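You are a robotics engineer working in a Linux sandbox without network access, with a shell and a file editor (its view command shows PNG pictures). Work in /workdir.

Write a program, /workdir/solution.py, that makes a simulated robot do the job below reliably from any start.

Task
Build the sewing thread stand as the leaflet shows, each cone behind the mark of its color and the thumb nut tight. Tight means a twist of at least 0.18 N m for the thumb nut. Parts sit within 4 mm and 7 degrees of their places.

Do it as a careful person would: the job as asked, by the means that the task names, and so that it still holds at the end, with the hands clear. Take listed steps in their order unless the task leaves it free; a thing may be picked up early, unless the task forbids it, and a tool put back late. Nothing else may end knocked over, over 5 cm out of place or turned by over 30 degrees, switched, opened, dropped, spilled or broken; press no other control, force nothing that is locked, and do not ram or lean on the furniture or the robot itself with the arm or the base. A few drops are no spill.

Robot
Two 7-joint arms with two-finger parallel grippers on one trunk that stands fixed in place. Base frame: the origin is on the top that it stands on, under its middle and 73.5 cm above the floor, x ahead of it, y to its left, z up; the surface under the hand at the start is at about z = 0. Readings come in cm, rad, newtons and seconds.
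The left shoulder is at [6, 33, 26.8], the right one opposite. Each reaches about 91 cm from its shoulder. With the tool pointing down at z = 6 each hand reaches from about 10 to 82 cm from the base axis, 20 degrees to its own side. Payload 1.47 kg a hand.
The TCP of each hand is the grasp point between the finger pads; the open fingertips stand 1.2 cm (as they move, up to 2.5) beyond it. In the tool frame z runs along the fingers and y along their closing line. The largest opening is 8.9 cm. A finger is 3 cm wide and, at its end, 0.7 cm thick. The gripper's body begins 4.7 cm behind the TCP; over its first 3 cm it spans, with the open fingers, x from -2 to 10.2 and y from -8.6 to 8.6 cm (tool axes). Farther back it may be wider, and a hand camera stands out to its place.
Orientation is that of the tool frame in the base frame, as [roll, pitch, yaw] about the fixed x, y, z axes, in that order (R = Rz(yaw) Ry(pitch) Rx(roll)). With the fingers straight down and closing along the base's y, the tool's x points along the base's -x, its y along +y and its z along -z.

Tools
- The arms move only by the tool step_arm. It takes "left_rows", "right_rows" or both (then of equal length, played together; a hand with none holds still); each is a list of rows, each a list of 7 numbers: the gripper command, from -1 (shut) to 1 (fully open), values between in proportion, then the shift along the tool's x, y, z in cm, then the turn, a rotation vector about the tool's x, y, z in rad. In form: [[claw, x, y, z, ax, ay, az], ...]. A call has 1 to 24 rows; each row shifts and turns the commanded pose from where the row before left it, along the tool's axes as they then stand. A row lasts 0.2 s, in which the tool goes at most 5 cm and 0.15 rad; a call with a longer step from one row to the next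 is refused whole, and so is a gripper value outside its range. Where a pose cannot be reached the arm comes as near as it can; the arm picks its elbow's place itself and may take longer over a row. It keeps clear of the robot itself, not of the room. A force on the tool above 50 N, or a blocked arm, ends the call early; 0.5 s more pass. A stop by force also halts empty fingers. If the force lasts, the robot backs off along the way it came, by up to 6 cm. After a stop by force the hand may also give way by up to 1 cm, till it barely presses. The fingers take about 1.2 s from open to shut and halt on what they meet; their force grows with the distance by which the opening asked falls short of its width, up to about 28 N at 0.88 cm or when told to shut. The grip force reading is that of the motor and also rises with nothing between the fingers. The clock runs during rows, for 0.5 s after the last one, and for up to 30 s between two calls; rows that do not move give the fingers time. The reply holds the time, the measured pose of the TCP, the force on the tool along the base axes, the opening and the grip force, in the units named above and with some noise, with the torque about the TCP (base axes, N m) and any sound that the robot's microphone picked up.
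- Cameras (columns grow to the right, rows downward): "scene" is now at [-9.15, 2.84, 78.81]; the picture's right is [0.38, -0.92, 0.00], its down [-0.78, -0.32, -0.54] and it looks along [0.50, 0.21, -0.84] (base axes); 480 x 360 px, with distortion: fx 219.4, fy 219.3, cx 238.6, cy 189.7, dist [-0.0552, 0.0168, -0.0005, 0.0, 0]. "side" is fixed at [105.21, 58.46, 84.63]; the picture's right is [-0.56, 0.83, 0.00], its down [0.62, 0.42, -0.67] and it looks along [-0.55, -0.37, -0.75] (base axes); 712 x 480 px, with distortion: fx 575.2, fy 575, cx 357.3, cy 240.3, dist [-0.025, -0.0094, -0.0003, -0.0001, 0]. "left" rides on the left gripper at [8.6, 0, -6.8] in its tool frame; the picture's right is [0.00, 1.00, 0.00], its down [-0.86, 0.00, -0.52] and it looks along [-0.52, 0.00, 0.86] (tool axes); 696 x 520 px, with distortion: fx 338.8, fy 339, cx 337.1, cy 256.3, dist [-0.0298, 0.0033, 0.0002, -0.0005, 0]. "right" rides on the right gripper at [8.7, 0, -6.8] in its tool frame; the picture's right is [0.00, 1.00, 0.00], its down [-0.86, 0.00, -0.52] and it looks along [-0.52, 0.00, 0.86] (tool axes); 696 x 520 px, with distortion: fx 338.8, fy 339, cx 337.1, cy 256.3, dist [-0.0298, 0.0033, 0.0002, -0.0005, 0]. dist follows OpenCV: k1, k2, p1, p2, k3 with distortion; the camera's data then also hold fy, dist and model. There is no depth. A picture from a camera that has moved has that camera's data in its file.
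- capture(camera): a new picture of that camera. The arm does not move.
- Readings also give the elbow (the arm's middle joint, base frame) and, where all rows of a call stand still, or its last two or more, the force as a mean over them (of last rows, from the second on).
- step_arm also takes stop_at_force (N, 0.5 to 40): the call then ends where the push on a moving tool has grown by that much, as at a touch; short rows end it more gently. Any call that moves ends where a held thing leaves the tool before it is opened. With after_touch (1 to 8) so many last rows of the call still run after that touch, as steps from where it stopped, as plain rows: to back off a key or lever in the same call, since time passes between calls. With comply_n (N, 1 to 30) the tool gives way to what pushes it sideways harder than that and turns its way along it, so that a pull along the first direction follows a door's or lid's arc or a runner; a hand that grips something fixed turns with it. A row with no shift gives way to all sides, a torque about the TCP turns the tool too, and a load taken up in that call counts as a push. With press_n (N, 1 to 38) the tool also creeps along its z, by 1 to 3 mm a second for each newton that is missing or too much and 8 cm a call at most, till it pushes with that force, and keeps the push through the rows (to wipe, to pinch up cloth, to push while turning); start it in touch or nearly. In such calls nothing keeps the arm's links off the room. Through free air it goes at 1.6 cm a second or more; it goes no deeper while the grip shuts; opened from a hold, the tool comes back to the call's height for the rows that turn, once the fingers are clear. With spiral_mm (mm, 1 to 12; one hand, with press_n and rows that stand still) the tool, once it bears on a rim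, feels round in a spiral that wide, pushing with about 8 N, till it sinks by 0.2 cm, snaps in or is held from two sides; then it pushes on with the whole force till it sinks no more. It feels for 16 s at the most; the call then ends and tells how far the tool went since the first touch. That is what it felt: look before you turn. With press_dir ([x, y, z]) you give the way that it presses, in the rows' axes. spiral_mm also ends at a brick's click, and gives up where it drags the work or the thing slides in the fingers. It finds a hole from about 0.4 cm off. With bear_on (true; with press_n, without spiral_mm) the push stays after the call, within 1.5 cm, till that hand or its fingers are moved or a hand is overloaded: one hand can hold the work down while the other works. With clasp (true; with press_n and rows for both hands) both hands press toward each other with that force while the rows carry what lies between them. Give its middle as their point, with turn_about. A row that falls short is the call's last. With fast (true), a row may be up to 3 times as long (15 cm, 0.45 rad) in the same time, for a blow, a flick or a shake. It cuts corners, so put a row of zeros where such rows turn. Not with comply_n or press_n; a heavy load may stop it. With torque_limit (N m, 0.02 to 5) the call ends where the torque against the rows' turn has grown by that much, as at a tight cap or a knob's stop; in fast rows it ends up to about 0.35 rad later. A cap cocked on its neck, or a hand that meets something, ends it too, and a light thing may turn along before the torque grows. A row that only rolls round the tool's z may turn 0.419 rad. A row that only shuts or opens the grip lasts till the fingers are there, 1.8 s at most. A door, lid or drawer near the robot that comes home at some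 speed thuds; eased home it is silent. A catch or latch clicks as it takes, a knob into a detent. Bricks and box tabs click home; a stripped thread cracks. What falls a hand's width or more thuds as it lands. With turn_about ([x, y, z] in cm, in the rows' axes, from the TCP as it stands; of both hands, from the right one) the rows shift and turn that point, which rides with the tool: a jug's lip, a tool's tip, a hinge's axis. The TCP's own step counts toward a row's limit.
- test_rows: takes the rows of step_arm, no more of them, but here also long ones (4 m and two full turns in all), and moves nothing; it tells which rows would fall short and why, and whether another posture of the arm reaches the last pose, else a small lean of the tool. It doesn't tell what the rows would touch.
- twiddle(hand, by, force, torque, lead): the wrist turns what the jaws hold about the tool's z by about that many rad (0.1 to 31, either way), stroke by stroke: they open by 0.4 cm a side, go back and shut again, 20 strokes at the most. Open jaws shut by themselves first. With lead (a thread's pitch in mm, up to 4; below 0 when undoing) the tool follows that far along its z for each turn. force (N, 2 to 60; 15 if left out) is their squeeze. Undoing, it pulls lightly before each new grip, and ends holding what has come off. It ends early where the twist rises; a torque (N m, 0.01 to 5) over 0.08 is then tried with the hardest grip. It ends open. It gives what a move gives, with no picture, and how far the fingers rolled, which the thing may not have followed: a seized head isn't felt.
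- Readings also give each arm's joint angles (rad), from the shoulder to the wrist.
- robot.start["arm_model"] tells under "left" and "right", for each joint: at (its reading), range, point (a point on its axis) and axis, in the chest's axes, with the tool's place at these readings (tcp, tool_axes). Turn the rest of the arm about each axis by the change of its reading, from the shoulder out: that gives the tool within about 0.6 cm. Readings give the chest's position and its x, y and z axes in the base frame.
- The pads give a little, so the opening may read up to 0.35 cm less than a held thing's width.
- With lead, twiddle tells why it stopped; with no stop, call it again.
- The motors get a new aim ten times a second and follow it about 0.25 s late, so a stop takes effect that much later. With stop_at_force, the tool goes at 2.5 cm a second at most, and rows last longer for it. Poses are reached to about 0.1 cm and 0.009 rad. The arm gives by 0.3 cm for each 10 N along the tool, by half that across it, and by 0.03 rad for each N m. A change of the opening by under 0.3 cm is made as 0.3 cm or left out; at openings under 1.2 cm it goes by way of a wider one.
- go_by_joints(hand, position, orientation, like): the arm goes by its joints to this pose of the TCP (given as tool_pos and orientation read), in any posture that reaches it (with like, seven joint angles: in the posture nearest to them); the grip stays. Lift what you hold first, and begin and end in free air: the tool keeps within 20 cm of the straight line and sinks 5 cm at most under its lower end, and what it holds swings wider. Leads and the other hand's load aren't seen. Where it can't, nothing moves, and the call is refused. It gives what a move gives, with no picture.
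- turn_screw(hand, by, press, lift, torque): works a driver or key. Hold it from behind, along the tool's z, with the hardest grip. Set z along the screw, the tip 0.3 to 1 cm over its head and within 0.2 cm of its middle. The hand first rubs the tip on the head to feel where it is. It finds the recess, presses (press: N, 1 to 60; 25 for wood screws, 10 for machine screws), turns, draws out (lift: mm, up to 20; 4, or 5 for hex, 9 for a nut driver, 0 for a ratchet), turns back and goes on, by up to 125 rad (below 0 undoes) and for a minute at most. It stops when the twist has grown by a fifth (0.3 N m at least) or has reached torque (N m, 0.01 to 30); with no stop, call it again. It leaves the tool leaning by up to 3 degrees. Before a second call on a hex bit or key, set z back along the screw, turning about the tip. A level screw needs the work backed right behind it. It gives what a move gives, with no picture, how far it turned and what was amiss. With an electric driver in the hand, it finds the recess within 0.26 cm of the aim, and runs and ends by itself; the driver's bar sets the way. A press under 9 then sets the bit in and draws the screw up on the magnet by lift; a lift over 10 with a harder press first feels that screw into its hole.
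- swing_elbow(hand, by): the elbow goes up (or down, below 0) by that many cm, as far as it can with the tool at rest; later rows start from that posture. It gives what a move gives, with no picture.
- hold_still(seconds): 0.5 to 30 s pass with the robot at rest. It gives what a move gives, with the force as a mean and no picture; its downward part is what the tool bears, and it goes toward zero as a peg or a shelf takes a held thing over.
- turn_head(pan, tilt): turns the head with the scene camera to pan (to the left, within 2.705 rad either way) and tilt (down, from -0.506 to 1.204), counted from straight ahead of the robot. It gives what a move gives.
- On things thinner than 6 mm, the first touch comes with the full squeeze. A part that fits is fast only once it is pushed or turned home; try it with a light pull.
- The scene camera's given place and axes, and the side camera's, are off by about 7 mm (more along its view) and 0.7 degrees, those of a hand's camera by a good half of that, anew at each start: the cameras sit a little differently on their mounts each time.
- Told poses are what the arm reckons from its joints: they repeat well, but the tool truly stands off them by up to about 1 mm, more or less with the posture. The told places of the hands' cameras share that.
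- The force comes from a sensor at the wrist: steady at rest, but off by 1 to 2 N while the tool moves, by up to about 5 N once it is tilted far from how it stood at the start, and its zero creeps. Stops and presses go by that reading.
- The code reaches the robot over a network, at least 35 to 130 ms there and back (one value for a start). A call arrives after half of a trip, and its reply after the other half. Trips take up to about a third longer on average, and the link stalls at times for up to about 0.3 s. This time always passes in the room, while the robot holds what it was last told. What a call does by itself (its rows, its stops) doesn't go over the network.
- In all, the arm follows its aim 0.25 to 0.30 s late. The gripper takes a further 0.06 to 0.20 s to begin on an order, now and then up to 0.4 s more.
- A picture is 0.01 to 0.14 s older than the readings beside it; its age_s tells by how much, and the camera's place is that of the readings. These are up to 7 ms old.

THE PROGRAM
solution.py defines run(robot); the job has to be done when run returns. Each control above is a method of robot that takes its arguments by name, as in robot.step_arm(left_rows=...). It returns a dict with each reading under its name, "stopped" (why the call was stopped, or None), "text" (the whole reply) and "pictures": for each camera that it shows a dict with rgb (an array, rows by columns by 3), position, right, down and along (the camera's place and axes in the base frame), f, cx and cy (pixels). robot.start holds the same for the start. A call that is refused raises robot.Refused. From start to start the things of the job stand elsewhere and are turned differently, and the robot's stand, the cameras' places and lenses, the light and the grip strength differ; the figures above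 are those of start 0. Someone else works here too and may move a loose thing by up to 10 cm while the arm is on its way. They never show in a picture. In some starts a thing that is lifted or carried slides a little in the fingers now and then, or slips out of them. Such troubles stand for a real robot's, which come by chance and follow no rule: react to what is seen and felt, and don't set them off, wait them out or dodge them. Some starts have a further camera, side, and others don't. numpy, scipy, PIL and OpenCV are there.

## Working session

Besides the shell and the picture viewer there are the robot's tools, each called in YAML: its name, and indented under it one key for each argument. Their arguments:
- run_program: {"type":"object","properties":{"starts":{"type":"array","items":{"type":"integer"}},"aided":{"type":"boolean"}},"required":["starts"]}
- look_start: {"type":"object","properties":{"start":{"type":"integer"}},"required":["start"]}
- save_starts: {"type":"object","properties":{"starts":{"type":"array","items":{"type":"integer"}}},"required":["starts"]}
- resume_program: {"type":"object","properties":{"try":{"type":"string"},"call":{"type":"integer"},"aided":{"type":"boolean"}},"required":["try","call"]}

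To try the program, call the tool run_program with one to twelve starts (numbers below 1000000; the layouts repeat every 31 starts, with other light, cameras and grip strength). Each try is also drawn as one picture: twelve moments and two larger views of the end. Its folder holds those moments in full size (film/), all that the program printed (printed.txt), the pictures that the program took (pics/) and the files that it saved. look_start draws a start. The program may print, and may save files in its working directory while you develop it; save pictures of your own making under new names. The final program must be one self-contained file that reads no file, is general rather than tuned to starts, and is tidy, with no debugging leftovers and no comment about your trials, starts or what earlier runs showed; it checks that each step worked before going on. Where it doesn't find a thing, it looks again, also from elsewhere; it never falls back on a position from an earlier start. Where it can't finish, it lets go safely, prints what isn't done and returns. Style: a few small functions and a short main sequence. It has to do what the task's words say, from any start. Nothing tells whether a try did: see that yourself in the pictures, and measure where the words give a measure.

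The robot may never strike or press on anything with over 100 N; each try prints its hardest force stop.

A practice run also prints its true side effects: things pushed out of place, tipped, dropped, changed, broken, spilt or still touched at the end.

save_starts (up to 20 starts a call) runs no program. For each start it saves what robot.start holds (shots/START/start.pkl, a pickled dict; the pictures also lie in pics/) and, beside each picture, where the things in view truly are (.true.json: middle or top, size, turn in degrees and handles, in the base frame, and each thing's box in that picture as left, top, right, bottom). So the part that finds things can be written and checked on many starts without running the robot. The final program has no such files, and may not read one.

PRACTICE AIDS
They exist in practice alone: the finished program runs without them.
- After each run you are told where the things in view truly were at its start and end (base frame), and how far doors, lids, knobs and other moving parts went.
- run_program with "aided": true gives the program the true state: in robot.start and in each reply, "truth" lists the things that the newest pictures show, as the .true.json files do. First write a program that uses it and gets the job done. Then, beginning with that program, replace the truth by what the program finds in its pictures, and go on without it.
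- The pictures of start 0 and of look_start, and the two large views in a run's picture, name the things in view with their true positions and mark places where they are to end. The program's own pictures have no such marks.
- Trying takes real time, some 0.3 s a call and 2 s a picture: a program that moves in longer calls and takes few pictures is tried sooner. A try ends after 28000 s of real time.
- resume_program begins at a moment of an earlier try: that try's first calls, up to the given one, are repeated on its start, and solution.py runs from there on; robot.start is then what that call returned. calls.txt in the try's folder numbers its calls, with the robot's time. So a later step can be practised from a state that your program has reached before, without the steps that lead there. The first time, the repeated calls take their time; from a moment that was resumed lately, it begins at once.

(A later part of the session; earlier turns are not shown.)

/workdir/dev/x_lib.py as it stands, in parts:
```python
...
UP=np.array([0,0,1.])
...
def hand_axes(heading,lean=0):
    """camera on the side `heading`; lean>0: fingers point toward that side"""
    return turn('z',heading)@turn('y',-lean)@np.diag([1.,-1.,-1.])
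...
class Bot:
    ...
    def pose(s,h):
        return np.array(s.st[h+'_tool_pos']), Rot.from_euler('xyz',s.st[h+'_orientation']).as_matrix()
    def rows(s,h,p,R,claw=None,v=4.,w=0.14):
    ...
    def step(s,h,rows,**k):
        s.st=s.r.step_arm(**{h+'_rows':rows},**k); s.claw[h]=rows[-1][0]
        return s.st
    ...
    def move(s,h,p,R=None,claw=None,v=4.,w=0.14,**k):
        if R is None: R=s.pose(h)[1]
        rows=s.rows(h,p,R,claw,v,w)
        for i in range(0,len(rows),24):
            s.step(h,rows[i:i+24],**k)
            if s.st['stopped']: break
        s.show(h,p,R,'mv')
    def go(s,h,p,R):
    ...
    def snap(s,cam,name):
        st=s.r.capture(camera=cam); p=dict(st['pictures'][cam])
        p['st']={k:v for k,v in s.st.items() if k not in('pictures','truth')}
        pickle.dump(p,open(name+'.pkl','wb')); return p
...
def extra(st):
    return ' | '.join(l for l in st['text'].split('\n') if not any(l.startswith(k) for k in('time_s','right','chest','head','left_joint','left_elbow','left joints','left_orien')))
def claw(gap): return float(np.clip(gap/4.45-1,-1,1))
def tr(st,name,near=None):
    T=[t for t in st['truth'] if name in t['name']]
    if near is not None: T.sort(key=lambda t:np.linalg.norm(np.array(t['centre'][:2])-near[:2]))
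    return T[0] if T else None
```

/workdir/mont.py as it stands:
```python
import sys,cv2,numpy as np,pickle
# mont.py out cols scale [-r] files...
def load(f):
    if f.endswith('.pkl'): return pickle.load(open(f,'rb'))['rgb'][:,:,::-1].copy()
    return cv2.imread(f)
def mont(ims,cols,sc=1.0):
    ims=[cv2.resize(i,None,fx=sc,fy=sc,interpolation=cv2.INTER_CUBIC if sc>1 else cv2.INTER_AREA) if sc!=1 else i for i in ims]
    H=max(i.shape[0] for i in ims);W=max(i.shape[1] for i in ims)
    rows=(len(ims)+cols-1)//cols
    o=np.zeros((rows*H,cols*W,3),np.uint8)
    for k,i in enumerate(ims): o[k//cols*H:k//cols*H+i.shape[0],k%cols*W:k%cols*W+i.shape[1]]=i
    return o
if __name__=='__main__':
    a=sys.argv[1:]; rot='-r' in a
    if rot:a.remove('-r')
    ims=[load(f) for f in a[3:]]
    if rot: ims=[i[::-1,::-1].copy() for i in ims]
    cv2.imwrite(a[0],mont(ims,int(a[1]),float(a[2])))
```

View /tmp/m.png

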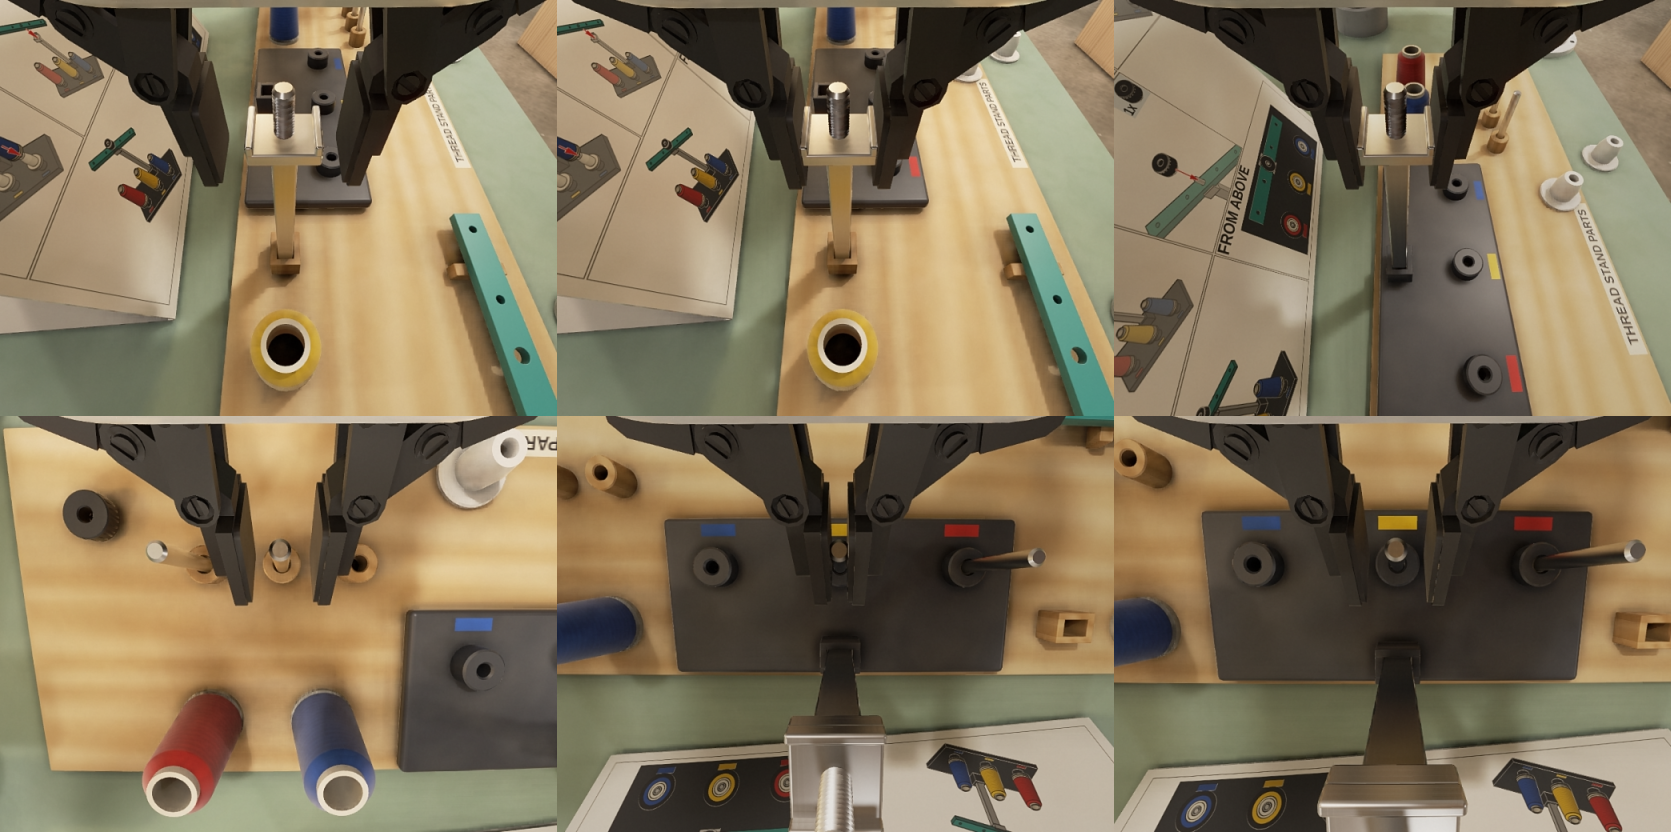

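```bash
cd /workdir; cat > dev/e6.py <<'E'
def run(robot):
    b=Bot(robot); L='left'; b.claw[L]=claw(2.6)
    def grip(g): b.step(L,[[claw(g),0,0,0,0,0,0]]); print('grip',b.st['left_finger_gap'],b.st['left_gripper_force'],b.st['left_ft_force'])
    def down(d,f,**k):
        p,R=b.pose(L); b.step(L,b.rows(L,p-d*UP,R,v=.5),stop_at_force=f,**k); print('down',extra(b.st))
    def see(name,what,near=None):
        b.snap(L,name); b.st=robot.hold_still(seconds=.5); t=tr(b.st,what,near); print('   TRUTH',t and (t['centre'],t['yaw'],t['tilt'],t['foot_top_z']))
    R=hand_axes(90,10); g=np.array([25,19,7.5])-1.0*R[:,2]
    b.go(L,[30,25,28],hand_axes(0,0))
    b.go(L,g+[0,0,12],R); b.move(L,g,R); see('s0','spindle',g); grip(0)
    b.move(L,g+[0,0,12],R); t=np.array([41.5,12.67,7.5+2.6])-1.0*R[:,2]
    b.go(L,t+[0,0,8],R); b.move(L,t+[0,0,.5],R); see('s1','spindle',t); down(4,4); grip(4.5); b.move(L,t+[0,0,15],R)
    for i,(c,bx,ln,hd,hd2) in enumerate([([72.1,31.8,0],50,45,0,-90),([41.4,24.8,.9],41.5,30,-30,-45),([35.3,32.4,0],58.5,15,0,0)]):
        R=hand_axes(hd,ln); corner=np.array([-1.5,0,2.45])*[min(1,ln/45),1,1]; dz=1.5*np.sin(np.radians(ln))*(1-min(1,ln/45))
        g=np.array(c)+[0,0,.5+dz]-R@corner
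        b.go(L,g+[0,0,22],R); b.move(L,g+[0,0,6],R); see('h%d0'%i,'holder',g); b.move(L,g,R); grip(0); see('h%d1'%i,'holder',g)
        b.move(L,g+[0,0,22],R); R=hand_axes(hd2,ln); t=np.array([bx,12.67,10.3+.5+dz])-R@corner
        b.go(L,t+[0,0,12],R); b.move(L,t+[0,0,.6],R); see('h%d2'%i,'holder',t); down(8.5,4); see('h%d3'%i,'holder',t); grip(4.5); see('h%d4'%i,'holder',t)
        b.move(L,t+[0,0,12],R)
    grip(6.5)
    for i,(c,bx,ln,hd,hd2) in enumerate([([74,8.5,.9],50,30,-20,-90),([32.2,8.5,.9],41.5,15,-45,-45),([24.5,8.5,.9],58.5,0,-45,0)]):
        R=hand_axes(hd,ln); corner=np.array([0,0,1.5])
        g=np.array(c)+[0,0,4.5]-R@corner
        b.go(L,g+[0,0,20],R); b.move(L,g+[0,0,6],R); see('c%d0'%i,'mini',g); b.move(L,g,R); grip(0); see('c%d1'%i,'mini',g)
        b.move(L,g+[0,0,22],R); R=hand_axes(hd2,ln); t=np.array([bx,12.67,10.3+4.5])-R@corner
        b.go(L,t+[0,0,12],R); b.move(L,t+[0,0,.6],R); see('c%d2'%i,'mini',t); down(8.5,4); see('c%d3'%i,'mini',t); grip(6); see('c%d4'%i,'mini',t)
        b.move(L,t+[0,0,12],R)
    grip(4)
    R=hand_axes(0,10); corner=np.array([0,0,2.45])
    g=np.array([74.5-3.3,23.5,1.7])-R@corner
    b.go(L,g+[0,0,20],R); b.move(L,g+[0,0,6],R); see('g0','guide'); b.move(L,g,R); grip(0); see('g1','guide')
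    b.move(L,g+[0,0,22],R); t=np.array([50-3.3,6.67,17.8-.4])-R@corner
    b.go(L,t+[0,0,6],R); b.move(L,t+[0,0,.6],R); see('g2','guide'); down(4,4); see('g3','guide'); grip(4); see('g4','guide')
    b.move(L,t+[0,0,8],R)
    grip(4.5)
    R=hand_axes(-43,-10); g=np.array([18,22,.9+.3+2.45])
    b.go(L,[30,20,28],R);b.go(L,g+[4,-4,15],R); b.move(L,g+[0,0,6],R); see('n0','nut'); b.move(L,g,hand_axes(-43,0))
E
cat dev/x_lib.py dev/e6.py > solution.py
```

```text
(no output)
```

resume_program:
  try: "008_start7"
  call: 98
  aided: true

```text
start 7: the program ran to its end; ended at 319 s after 163 calls; force stops 0; side effects: none; picture: runs/009_start7/film.png
truly, at the start (base frame, cm): thread stand foot middle [50.0, 10.6, 2.7], turned -180.0 degrees; mast middle [67.0, 8.5, 8.7], turned -180.0 degrees; spindle middle [34.0, 19.0, 4.9], turned -180.0 degrees; cone holder middle [72.1, 31.8, 1.6], turned 144.0 degrees; red mini cone middle [24.5, 8.5, 4.5], turned -180.0 degrees; spindle middle [29.5, 19.0, 4.9], turned -180.0 degrees; cone holder middle [41.4, 24.8, 2.5], turned 61.0 degrees; yellow mini cone middle [74.0, 8.5, 4.5], turned -180.0 degrees; spindle middle [25.0, 19.0, 4.9], turned -180.0 degrees; cone holder middle [35.3, 32.4, 1.6], turned 45.0 degrees; blue mini cone middle [32.2, 8.5, 4.5], turned -180.0 degrees; guide arm middle [74.5, 23.5, 2.5], turned -180.0 degrees; thumb nut middle [18.0, 22.0, 1.7], turned -180.0 degrees; thread stand leaflet middle [51.5, -11.1, 13.3], turned -175.0 degrees; thread stand parts board middle [50.0, 16.0, 1.6], turned -180.0 degrees
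truly, at the end (base frame, cm): thread stand foot middle [50.0, 10.6, 2.7], turned -180.0 degrees; mast middle [50.0, 6.7, 10.1], turned -180.0 degrees; spindle middle [58.5, 12.7, 6.3], turned 176.0 degrees; cone holder middle [50.1, 12.8, 5.3], turned 53.0 degrees; red mini cone middle [58.5, 12.8, 7.8], turned -135.0 degrees; spindle middle [50.0, 12.8, 6.3], turned -179.0 degrees; cone holder middle [41.6, 12.6, 5.3], turned 46.0 degrees; yellow mini cone middle [50.1, 12.8, 7.8], turned 109.0 degrees; spindle middle [41.6, 12.6, 6.3], turned 180.0 degrees; cone holder middle [58.5, 12.8, 5.3], turned 46.0 degrees; blue mini cone middle [41.6, 12.6, 7.8], turned 180.0 degrees; guide arm middle [50.1, 6.7, 16.4], turned 180.0 degrees; thumb nut middle [18.0, 22.0, 1.7], turned -180.0 degrees; thread stand parts board middle [50.0, 16.0, 1.6], turned -180.0 degrees; thread stand leaflet middle [51.5, -11.1, 13.3], turned -175.0 degrees
7.8], -135.0, 0, [4.2, 11.3])
mv l [58.5  12.67 28.3 ] err [ 0.    0.02 -0.03] 0.005 F [0.0, 0.0, 0.1] gap 6.01 t 285.1 q [ 0.38  0.3  -0.01  1.51 -0.    1.34  0.37] 
grip 4.0 0.0 [-0.2, 0.0, 0.1]
go l [70.77 23.5  24.11] err [-0.04 -0.09 -0.05] 0.005 F [-0.3, -0.3, 0.0] gap 4.0 t 288.3 q [ 0.16  0.51 -0.    1.37 -0.03  1.1   0.17] 
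mv l [70.77 23.5  10.11] err [0.17 0.03 0.12] 0.002 F [-0.4, -0.2, -0.2] gap 4.0 t 290.5 q [ 0.15  0.64 -0.    1.57 -0.03  0.77  0.17] 
   TRUTH ([74.5, 23.5, 2.5], -180.0, 0, [2.1, 2.9])
mv l [70.77 23.5   4.11] err [-0.04  0.    0.07] 0.002 F [-0.4, -0.3, -0.1] gap 4.0 t 292.8 q [ 0.15  0.73 -0.01  1.59 -0.04  0.64  0.18] 
grip 2.2 27.8 [-0.4, -0.2, -0.1]
   TRUTH ([74.5, 23.5, 2.5], -180.0, 0, [2.1, 2.9])
mv l [70.77 23.5  26.11] err [-0.08  0.03 -0.21] 0.008 F [-0.4, -0.2, -0.4] gap 2.2 t 297.9 q [ 0.15  0.49  0.    1.34 -0.03  1.14  0.15] 
go l [46.27  6.67 25.81] err [ 0.06  0.06 -0.01] 0.004 F [-0.4, -0.3, -0.4] gap 2.2 t 300.3 q [ 0.45 -0.09  0.16  2.09 -0.1   1.    0.67] 
   dq [-0.17 -0.    0.16 -0.    0.02 -0.   -0.01]
mv l [46.27  6.67 20.41] err [-0.05 -0.05  0.1 ] 0.006 F [-0.4, -0.3, -0.4] gap 2.2 t 302.1 q [ 0.45 -0.04  0.17  2.19 -0.13  0.84  0.69] 
   TRUTH ([50.0, 6.6, 18.9], 180.0, 0, [18.5, 19.3])
down left_tool_pos: [46.28, 6.6, 18.23] | left_ft_force: [-0.6, -0.1, 1.0] | left_moment: [-0.01, -0.12, 0.02] | left_finger_gap: 2.2 | left_gripper_force: 28.3 | stopped in row 7 (left hand): the force on the tool changed by as much as was asked; the commanded pose now lies on the row's line, as far along as the tool got
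   TRUTH ([50.1, 6.6, 16.6], 180.0, 0, [16.2, 17.0])
grip 4.04 0.0 [-0.4, -0.2, -0.2]
   TRUTH ([50.1, 6.7, 16.4], 180.0, 11, [15.8, 17.0])
mv l [46.27  6.67 27.81] err [-0.08 -0.01 -0.07] 0.006 F [-0.6, -0.3, -0.3] gap 4.04 t 309.7 q [ 0.45 -0.1   0.17  2.04 -0.1   1.06  0.66] 
grip 4.52 0.1 [-0.6, -0.3, -0.1]
go l [30. 20. 28.] err [0.01 0.03 0.03] 0.002 F [0.4, -0.4, 0.1] gap 4.52 t 312.5 q [ 0.52 -0.56  0.01  2.38 -0.03  1.5  -0.22] 
go l [22.   18.   18.65] err [ 0.   -0.01  0.04] 0.002 F [-0.1, 0.1, 0.2] gap 4.52 t 313.7 q [ 0.75 -0.72  0.    2.75  0.    1.29  0.01] 
mv l [18.   22.    9.65] err [ 0.01 -0.01  0.04] 0.002 F [-0.2, -0.1, 0.0] gap 4.52 t 314.9 q [ 0.74 -0.87  0.    3.08  0.    1.1  -0.01] 
   TRUTH ([18.0, 22.0, 1.7], -180.0, 0, [0.9, 2.5])
mv l [18.   22.    3.65] err [ 0.04 -0.03  0.97] 0.035 F [-0.3, 0.3, 0.1] gap 4.52 t 318.5 q [ 1.55 -1.94 -1.5   3.15 -1.47  1.97  0.82]
```

```bash
cd /workdir; grep -E '^(down|grip|   TRUTH|no ik|refus)' runs/009_start7/printed.txt | head -62| sed 's/left_//g; s/| moment: \[[^]]*\]//; s/ q \[.*//; s/(left hand).*//' | cut -c1-160; python3 mont.py /tmp/m.png 4 0.66 -r runs/009_start7/{s1,h00,h01,h02,h12,h22,c01,c02,c12,c22,g1,g2,g3,n0}.pkl
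```

```text
   TRUTH ([25.0, 19.0, 4.9], -180.0, 0, [0.9, 8.9])
grip 0.81 28.0 [-0.2, -0.3, 0.4]
   TRUTH ([41.4, 12.7, 8.0], -180.0, 0, [4.0, 12.0])
down tool_pos: [41.49, 12.47, 9.88] | ft_force: [0.0, -0.2, 1.2]  | finger_gap: 0.81 | gripper_force: 28.7 | stopped in row 6 
grip 4.45 0.1 [-0.3, 0.2, 0.1]
   TRUTH ([72.1, 31.8, 1.6], 144.0, 0, [0.0, 3.2])
grip 2.48 28.1 [-0.6, -0.2, -0.5]
   TRUTH ([72.1, 31.8, 1.6], 144.0, 0, [0.0, 3.2])
   TRUTH ([50.0, 12.8, 12.4], 53.0, 0, [10.8, 14.1])
down tool_pos: [50.03, 13.4, 7.01] | ft_force: [-0.9, -0.3, 0.2]  | finger_gap: 2.48 | gripper_force: 27.8 | stopped in row 16 
   TRUTH ([50.0, 12.8, 5.3], 53.0, 0, [3.7, 6.9])
grip 4.49 0.1 [-1.0, 0.4, -0.2]
   TRUTH ([50.0, 12.8, 5.3], 53.0, 0, [3.7, 6.9])
   TRUTH ([41.4, 24.8, 2.5], 61.0, 0, [0.9, 4.1])
grip 2.48 27.8 [-1.4, -0.1, 4.6]
   TRUTH ([41.5, 24.8, 2.5], 60.0, 0, [0.9, 4.1])
   TRUTH ([41.5, 12.7, 12.5], 46.0, 0, [10.9, 14.1])
down tool_pos: [41.31, 12.95, 7.13] | ft_force: [-0.7, -0.2, 0.2]  | finger_gap: 2.48 | gripper_force: 27.9 | stopped in row 17 
   TRUTH ([41.5, 12.7, 5.3], 46.0, 0, [3.7, 6.9])
grip 4.49 0.0 [-0.8, -0.3, -0.2]
   TRUTH ([41.5, 12.7, 5.3], 46.0, 0, [3.7, 6.9])
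   TRUTH ([35.3, 32.4, 1.6], 45.0, 0, [0.0, 3.2])
grip 2.41 28.0 [0.3, -0.8, 2.0]
   TRUTH ([35.3, 32.4, 1.6], 45.0, 0, [0.0, 3.2])
   TRUTH ([58.5, 12.6, 12.5], 44.0, 1, [10.9, 14.1])
down tool_pos: [58.42, 12.62, 6.99] | ft_force: [-0.2, 0.1, 0.4]  | finger_gap: 2.41 | gripper_force: 28.0 | stopped in row 17 
   TRUTH ([58.5, 12.6, 5.3], 44.0, 1, [3.7, 6.9])
grip 4.52 0.1 [-0.3, -0.2, -0.2]
   TRUTH ([58.5, 12.6, 5.3], 44.0, 0, [3.7, 6.9])
grip 6.44 0.0 [-0.1, -0.3, -0.5]
   TRUTH ([74.0, 8.5, 4.5], -180.0, 0, [0.9, 8.0])
grip 3.76 28.2 [-0.6, -0.3, -0.3]
   TRUTH ([74.0, 8.5, 4.5], -180.0, 0, [0.9, 8.0])
   TRUTH ([50.0, 12.8, 14.5], 109.0, 0, [10.9, 18.0])
down tool_pos: [50.05, 13.52, 9.94] | ft_force: [-0.7, 0.5, 0.5]  | finger_gap: 3.76 | gripper_force: 27.9 | stopped in row 16 
   TRUTH ([50.1, 12.8, 7.8], 109.0, 0, [4.2, 11.3])
grip 5.95 0.1 [-0.8, 0.3, -0.2]
   TRUTH ([50.1, 12.8, 7.8], 109.0, 0, [4.2, 11.3])
   TRUTH ([32.2, 8.5, 4.5], -180.0, 0, [0.9, 8.0])
grip 3.68 27.7 [-0.5, 0.0, -0.1]
   TRUTH ([32.2, 8.5, 4.5], 180.0, 0, [0.9, 8.0])
   TRUTH ([41.6, 12.6, 14.5], 180.0, 0, [10.9, 18.0])
down tool_pos: [41.3, 12.92, 10.17] | ft_force: [-0.7, 0.0, 0.6]  | finger_gap: 3.68 | gripper_force: 27.5 | stopped in row 15 
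   TRUTH ([41.7, 12.6, 7.8], 180.0, 0, [4.2, 11.3])
grip 6.01 0.1 [-0.3, -0.2, -0.1]
   TRUTH ([41.6, 12.6, 7.8], 180.0, 0, [4.2, 11.3])
   TRUTH ([24.5, 8.5, 4.5], -180.0, 0, [0.9, 8.0])
grip 3.68 28.0 [-0.4, 0.0, 0.2]
   TRUTH ([24.5, 8.5, 4.5], -180.0, 0, [0.9, 8.0])
   TRUTH ([58.5, 12.8, 14.4], -136.0, 0, [10.8, 17.9])
down tool_pos: [58.55, 12.77, 10.23] | ft_force: [-0.3, -0.3, 0.3]  | finger_gap: 3.68 | gripper_force: 28.0 | stopped in row 15 
   TRUTH ([58.5, 12.8, 7.8], -135.0, 0, [4.2, 11.3])
grip 6.01 0.0 [-0.4, -0.3, 0.0]
   TRUTH ([58.5, 12.8, 7.8], -135.0, 0, [4.2, 11.3])
grip 4.0 0.0 [-0.2, 0.0, 0.1]
   TRUTH ([74.5, 23.5, 2.5], -180.0, 0, [2.1, 2.9])
grip 2.2 27.8 [-0.4, -0.2, -0.1]
   TRUTH ([74.5, 23.5, 2.5], -180.0, 0, [2.1, 2.9])
   TRUTH ([50.0, 6.6, 18.9], 180.0, 0, [18.5, 19.3])
down tool_pos: [46.28, 6.6, 18.23] | ft_force: [-0.6, -0.1, 1.0]  | finger_gap: 2.2 | gripper_force: 28.3 | stopped in row 7 
   TRUTH ([50.1, 6.6, 16.6], 180.0, 0, [16.2, 17.0])
grip 4.04 0.0 [-0.4, -0.2, -0.2]
```

View /tmp/m.png

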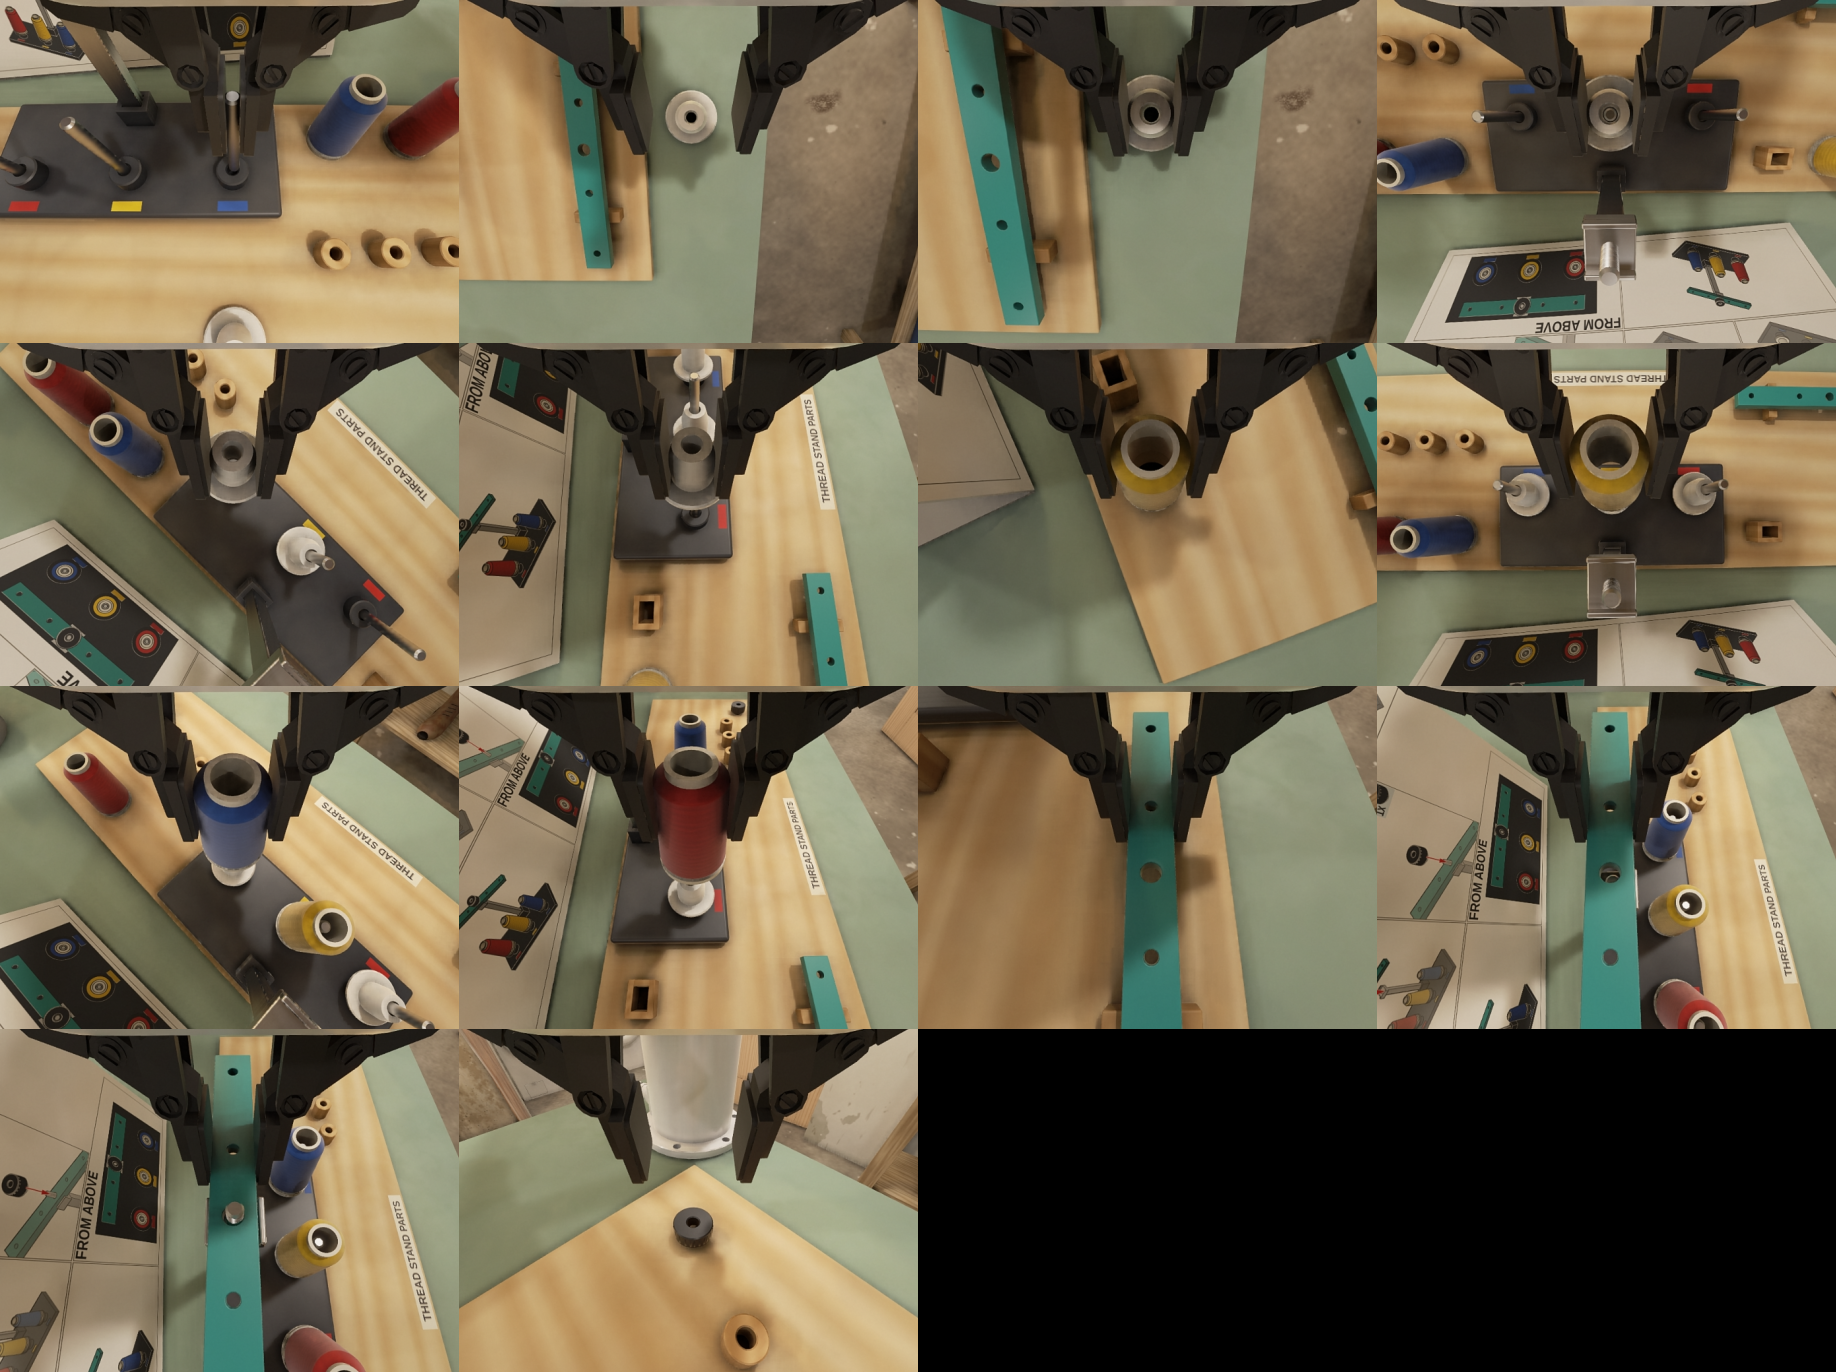

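```bash
cd /workdir; tail -22 runs/009_start7/calls.txt | tr '\n' ';'; cat > dev/e7.py <<'E'
def run(robot):
    b=Bot(robot); L='left'; b.claw[L]=-1.
    def grip(g): b.step(L,[[claw(g),0,0,0,0,0,0]]); print('grip',b.st['left_finger_gap'],b.st['left_gripper_force'],b.st['left_ft_force'])
    def down(d,f,**k):
        p,R=b.pose(L); b.step(L,b.rows(L,p-d*UP,R,v=.15),stop_at_force=f,**k); print('down',extra(b.st)[:150])
    def see(name,what,near=None):
        b.snap(L,name); b.st=robot.hold_still(seconds=.5); t=tr(b.st,what,near); print('   TRUTH',t and (t['centre'],t['yaw'],t['tilt'],t['foot_top_z']))
    p,R=b.pose(L)
    for dy in (0.08,):
        b.move(L,p+[0,0,.25],R); b.move(L,p+[0,dy,.25],R); see('g5','guide'); down(1.5,3); see('g6','guide')
    grip(4); see('g7','guide'); b.move(L,p+[0,0,10],R)
    grip(4.5)
    R=hand_axes(-43,-12); g=np.array([18,22,.9+.3+.3])-R@[0,0,2.45]
    b.go(L,[30,20,28],R);b.go(L,g+[4,-4,15],R); b.move(L,g+[1,-1,6],R); see('n0','nut'); b.move(L,g,R); grip(0); see('n1','nut')
    b.move(L,g+[2,-2,10],R); t=g+[24,2,0]; b.go(L,t+[0,0,12],R); b.move(L,t+[0,0,1],R); down(2,3); grip(4.5); see('n2','nut')
    c=np.array(tr(b.st,'nut')['centre']); b.move(L,t+[0,0,5],R); R=hand_axes(0,0); g=c+[0,0,-.8+.3+2.45]
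    b.move(L,g+[0,0,4],R); see('n3','nut'); b.move(L,g,R); grip(0); see('n4','nut')
    b.move(L,g+[0,0,24],R); t=np.array([50.03,6.68,17.8+.3+2.45]); b.go(L,t+[0,0,5],R); b.move(L,t+[0,0,.6],R); see('n5','nut')
    down(2,3); see('n6','nut'); print(b.st['text'])
    for i in range(4):
        b.st=robot.twiddle(hand=L,by=31,lead=1.25,torque=.25); print(extra(b.st)); b.claw[L]=claw(b.st['left_finger_gap'])
        see('t%d'%i,'nut'); print([(t['name'],t['centre'],t['yaw'],t['tilt']) for t in b.st['truth'] if any(k in t['name'] for k in('foot','mast','guide'))])
E
cat dev/x_lib.py dev/e7.py > solution.py
```

```text
240 294.2 s step_arm;241 294.2 s capture;242 295.3 s hold_still;243 297.9 s step_arm;244 300.3 s go_by_joints;245 302.1 s step_arm;246 302.2 s capture;247 303.2 s hold_still;248 305.1 s step_arm;249 305.2 s capture;250 306.2 s hold_still;251 307.4 s step_arm;252 307.5 s capture;253 308.5 s hold_still;254 309.7 s step_arm;255 310.7 s step_arm;256 312.5 s go_by_joints;257 313.7 s go_by_joints;258 314.9 s step_arm;259 314.9 s capture;260 316.0 s hold_still;261 318.5 s step_arm;
```

resume_program:
  try: "009_start7"
  call: 250
  aided: true

```text
start 7: the program ran to its end; ended at 527 s after 56 calls; force stops 0; side effects: none; picture: runs/010_start7/film.png
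truly, at the start (base frame, cm): thread stand foot middle [50.0, 10.6, 2.7], turned -180.0 degrees; mast middle [67.0, 8.5, 8.7], turned -180.0 degrees; spindle middle [34.0, 19.0, 4.9], turned -180.0 degrees; cone holder middle [72.1, 31.8, 1.6], turned 144.0 degrees; red mini cone middle [24.5, 8.5, 4.5], turned -180.0 degrees; spindle middle [29.5, 19.0, 4.9], turned -180.0 degrees; cone holder middle [41.4, 24.8, 2.5], turned 61.0 degrees; yellow mini cone middle [74.0, 8.5, 4.5], turned -180.0 degrees; spindle middle [25.0, 19.0, 4.9], turned -180.0 degrees; cone holder middle [35.3, 32.4, 1.6], turned 45.0 degrees; blue mini cone middle [32.2, 8.5, 4.5], turned -180.0 degrees; guide arm middle [74.5, 23.5, 2.5], turned -180.0 degrees; thumb nut middle [18.0, 22.0, 1.7], turned -180.0 degrees; thread stand leaflet middle [51.5, -11.1, 13.3], turned -175.0 degrees; thread stand parts board middle [50.0, 16.0, 1.6], turned -180.0 degrees
truly, at the end (base frame, cm): thread stand foot middle [50.0, 10.6, 2.7], turned -180.0 degrees; mast middle [50.0, 6.7, 10.1], turned -180.0 degrees; spindle middle [58.5, 12.7, 6.3], turned 176.0 degrees; cone holder middle [50.1, 12.8, 5.3], turned 53.0 degrees; red mini cone middle [58.5, 12.8, 7.8], turned -135.0 degrees; spindle middle [50.0, 12.8, 6.3], turned -179.0 degrees; cone holder middle [41.6, 12.6, 5.3], turned 46.0 degrees; yellow mini cone middle [50.1, 12.7, 7.8], turned 109.0 degrees; spindle middle [41.6, 12.7, 6.3], turned 180.0 degrees; cone holder middle [58.5, 12.8, 5.3], turned 46.0 degrees; blue mini cone middle [41.6, 12.6, 7.8], turned 180.0 degrees; guide arm middle [50.1, 6.7, 16.2], turned 180.0 degrees; thumb nut middle [50.0, 6.7, 17.4], turned 159.0 degrees; thread stand leaflet middle [51.5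, -11.1, 13.3], turned -175.0 degrees; thread stand parts board middle [50.0, 16.0, 1.6], turned -180.0 degrees
ft_mean force: [-0.46, -0.08, 0.39]
left_moment: [0.08, -0.08, 0.01]
left_finger_gap: 2.79
left_gripper_force: 28.0
left_joint angles: [0.518, 0.162, 0.017, 1.923, 0.002, 1.052, 0.534]
left_elbow: [14.6, 27.99, 54.9]
right_tool_pos: [34.99, -30.0, 41.87]
right_orientation: [-3.141, 0.0, -3.14]
right_ft_force: [0.1, -0.4, 0.0]
right_mean force: [0.03, -0.34, 0.06]
right_moment: [0.05, 0.03, 0.0]
right_finger_gap: 8.88
right_gripper_force: 0.1
right_joint angles: [0.552, -0.604, -0.274, 2.004, -0.155, 1.723, -2.843]
right_elbow: [-3.91, -40.7, 53.8]
chest position: [0.0, -0.01, 26.81]
chest axes: [[1.0, 0.0, 0.0], [0.0, 1.0, 0.0], [0.0, 0.0, 1.0]]
head pan, tilt: [0.258, 0.951]
left_tool_pos: [49.94, 6.82, 19.81] | left_ft_force: [-0.3, -0.1, 0.4] | left_mean force: [-0.22, -0.12, 0.38] | left_moment: [0.02, -0.06, 0.0] | left_finger_gap: 4.2 | left_gripper_force: 0.0 | fingers rolled: 19.024 | strokes: 7
   TRUTH ([50.0, 6.7, 17.8], 173.0, 0, [17.0, 18.6])
[('thread stand foot', [50.0, 10.6, 2.7], -180.0, 0), ('mast', [50.0, 6.7, 10.1], 178.0, 0), ('guide arm', [50.1, 6.7, 16.2], 177.0, 0)]
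left_tool_pos: [49.86, 6.87, 19.46] | left_ft_force: [-0.2, 0.2, 0.1] | left_mean force: [-0.14, -0.05, 0.02] | left_moment: [-0.03, -0.07, 0.0] | left_finger_gap: 4.2 | left_gripper_force: 0.0 | fingers rolled: 15.708 | strokes: 6
   TRUTH ([50.0, 6.7, 17.5], -4.0, 0, [16.7, 18.3])
[('thread stand foot', [50.0, 10.6, 2.7], -180.0, 0), ('mast', [50.0, 6.7, 10.1], 178.0, 0), ('guide arm', [50.1, 6.7, 16.2], 178.0, 0)]
left_tool_pos: [50.01, 6.9, 19.44] | left_ft_force: [-0.3, 0.0, 0.3] | left_mean force: [-0.29, -0.09, 0.35] | left_moment: [0.01, -0.07, 0.01] | left_finger_gap: 4.24 | left_gripper_force: 0.2 | fingers rolled: 3.281 | strokes: 4 | stopped: the twist at the wrist rose to the torque asked for
   TRUTH ([50.1, 6.7, 17.4], 158.0, 0, [16.6, 18.2])
[('thread stand foot', [50.0, 10.6, 2.7], -180.0, 0), ('mast', [50.1, 6.7, 10.1], 179.0, 0), ('guide arm', [50.1, 6.7, 16.2], 178.0, 0)]
left_tool_pos: [49.97, 6.86, 19.42] | left_ft_force: [-0.2, -0.5, 0.0] | left_mean force: [-0.18, -0.42, 0.16] | left_moment: [0.08, -0.04, -0.01] | left_finger_gap: 4.08 | left_gripper_force: 0.0 | fingers rolled: 0.122 | strokes: 2 | stopped: the twist at the wrist rose to the torque asked for
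   TRUTH ([50.0, 6.7, 17.4], 159.0, 0, [16.6, 18.2])
[('thread stand foot', [50.0, 10.6, 2.7], -180.0, 0), ('mast', [50.0, 6.7, 10.1], -180.0, 0), ('guide arm', [50.1, 6.7, 16.2], 180.0, 0)]
```

```bash
cd /workdir; grep -E '^(down|grip|   TRUTH|no ik|refus)' runs/010_start7/printed.txt | head -22| sed 's/left_//g; s/| moment: \[[^]]*\]//; s/ q \[.*//; s/(left hand).*//' | cut -c1-120; grep -E 'twid' runs/010_start7/calls.txt; python3 mont.py /tmp/m.png 4 0.66 -r runs/010_start7/{g5,g6,g7,n1,n3,n4,n5,t3}.pkl
```

```text
   TRUTH ([50.0, 6.6, 16.8], 180.0, 0, [16.4, 17.3])
down tool_pos: [46.28, 6.57, 18.21] | ft_force: [-0.4, -0.2, 0.7]  | finger_gap: 2.2 | gripper_force:
   TRUTH ([50.0, 6.7, 16.6], 180.0, 0, [16.2, 17.0])
grip 4.04 0.2 [-0.2, -0.2, 0.1]
   TRUTH ([50.0, 6.7, 16.4], 180.0, 11, [15.8, 17.0])
grip 4.52 0.2 [-0.1, -0.4, -0.1]
   TRUTH ([18.0, 22.0, 1.7], -180.0, 0, [0.9, 2.5])
grip 2.72 28.1 [0.0, -0.2, 0.5]
   TRUTH ([18.0, 22.0, 1.7], -179.0, 0, [0.9, 2.5])
down tool_pos: [42.29, 23.63, 3.86] | ft_force: [-0.4, 0.2, 0.8]  | finger_gap: 2.72 | gripper_force
grip 4.52 0.0 [-0.3, 0.0, 0.3]
   TRUTH ([41.9, 24.0, 1.7], -179.0, 0, [0.9, 2.5])
   TRUTH ([41.9, 24.0, 1.7], -179.0, 0, [0.9, 2.5])
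grip 2.79 27.8 [-0.4, 0.1, 0.3]
   TRUTH ([41.9, 24.0, 1.7], -179.0, 0, [0.9, 2.5])
   TRUTH ([50.0, 6.8, 19.2], -179.0, 1, [18.4, 20.0])
down tool_pos: [50.02, 6.8, 20.09] | ft_force: [-0.5, 0.0, 0.7]  | finger_gap: 2.79 | gripper_force: 2
   TRUTH ([50.1, 6.8, 18.1], -179.0, 1, [17.3, 19.0])
   TRUTH ([50.0, 6.7, 17.8], 173.0, 0, [17.0, 18.6])
   TRUTH ([50.0, 6.7, 17.5], -4.0, 0, [16.7, 18.3])
   TRUTH ([50.1, 6.7, 17.4], 158.0, 0, [16.6, 18.2])
   TRUTH ([50.0, 6.7, 17.4], 159.0, 0, [16.6, 18.2])
295 413.3 s twiddle
298 476.6 s twiddle
301 511.9 s twiddle
304 525.7 s twiddle
```

View /tmp/m.png

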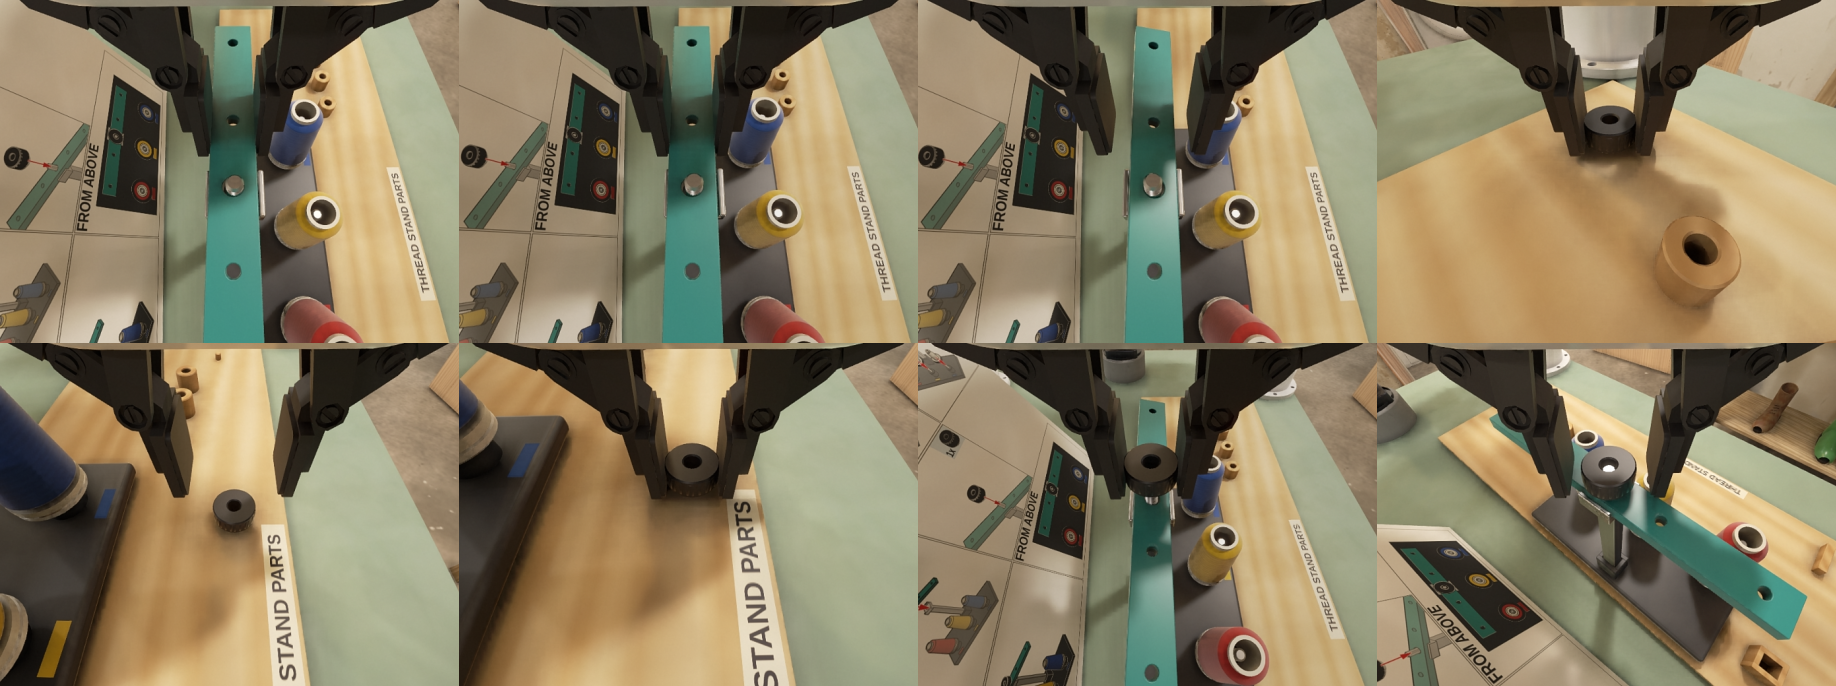

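```bash
cd /workdir; cat > dev/e8.py <<'E'
def run(robot):
    b=Bot(robot); L='left'
    p,R=b.pose('right'); b.move('right',[p[0],p[1],40],R); b.move('right',[30,-33,42],R)
    def look(name,cam,h,l):
        R=hand_axes(h,l)
        if b.go(L,np.array(cam)-R@[8.63,0,-6.75],R):
            b.snap(L,name)
    look('v0',[50,17,40],90,18)
    look('v1',[22,16,38],0,18)
    look('v2',[50,15,36],0,25)
    look('v3',[76,14,36],0,22)
    look('v4',[50,18,34],-90,35)
    look('v5',[26,18,36],-80,20)
    look('v6',[72,18,36],-70,25)
    T={}
    for c in('scene','left'):
        robot.capture(camera=c)
    b.st=robot.hold_still(seconds=.5)
    pickle.dump(b.st['truth'],open('truth.pkl','wb'))
    if abs(robot.start['left_tool_pos'][0]-41.49)<.1:
        b.go(L,[50,20,24],hand_axes(0,0))
        for d in [(0,0,1),(0,0,0),(0,0,0),(0,.05,0),(0,.05,0),(0,.05,0),(0,.05,0),(0,-.05,0),(0,-.05,0),(0,-.05,0),(0,-.05,0),(0,0,.5),(.1,0,0),(-.1,0,0),(-.1,0,0),(0,0,.5),(0,0,.5),(0,0,-.5),(0,0,0),(0,.1,.5),(0,-.1,.3),(0,.1,.3)]:
            b.step(L,[[1,*d,0,0,0]]); p,R=b.pose(L); print(d,p,Rot.from_matrix(hand_axes(0,0).T@R).as_rotvec()*1000,b.st['time_s'])
E
cat dev/x_lib.py dev/e8.py > solution.py
```

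```text
(no output)
```

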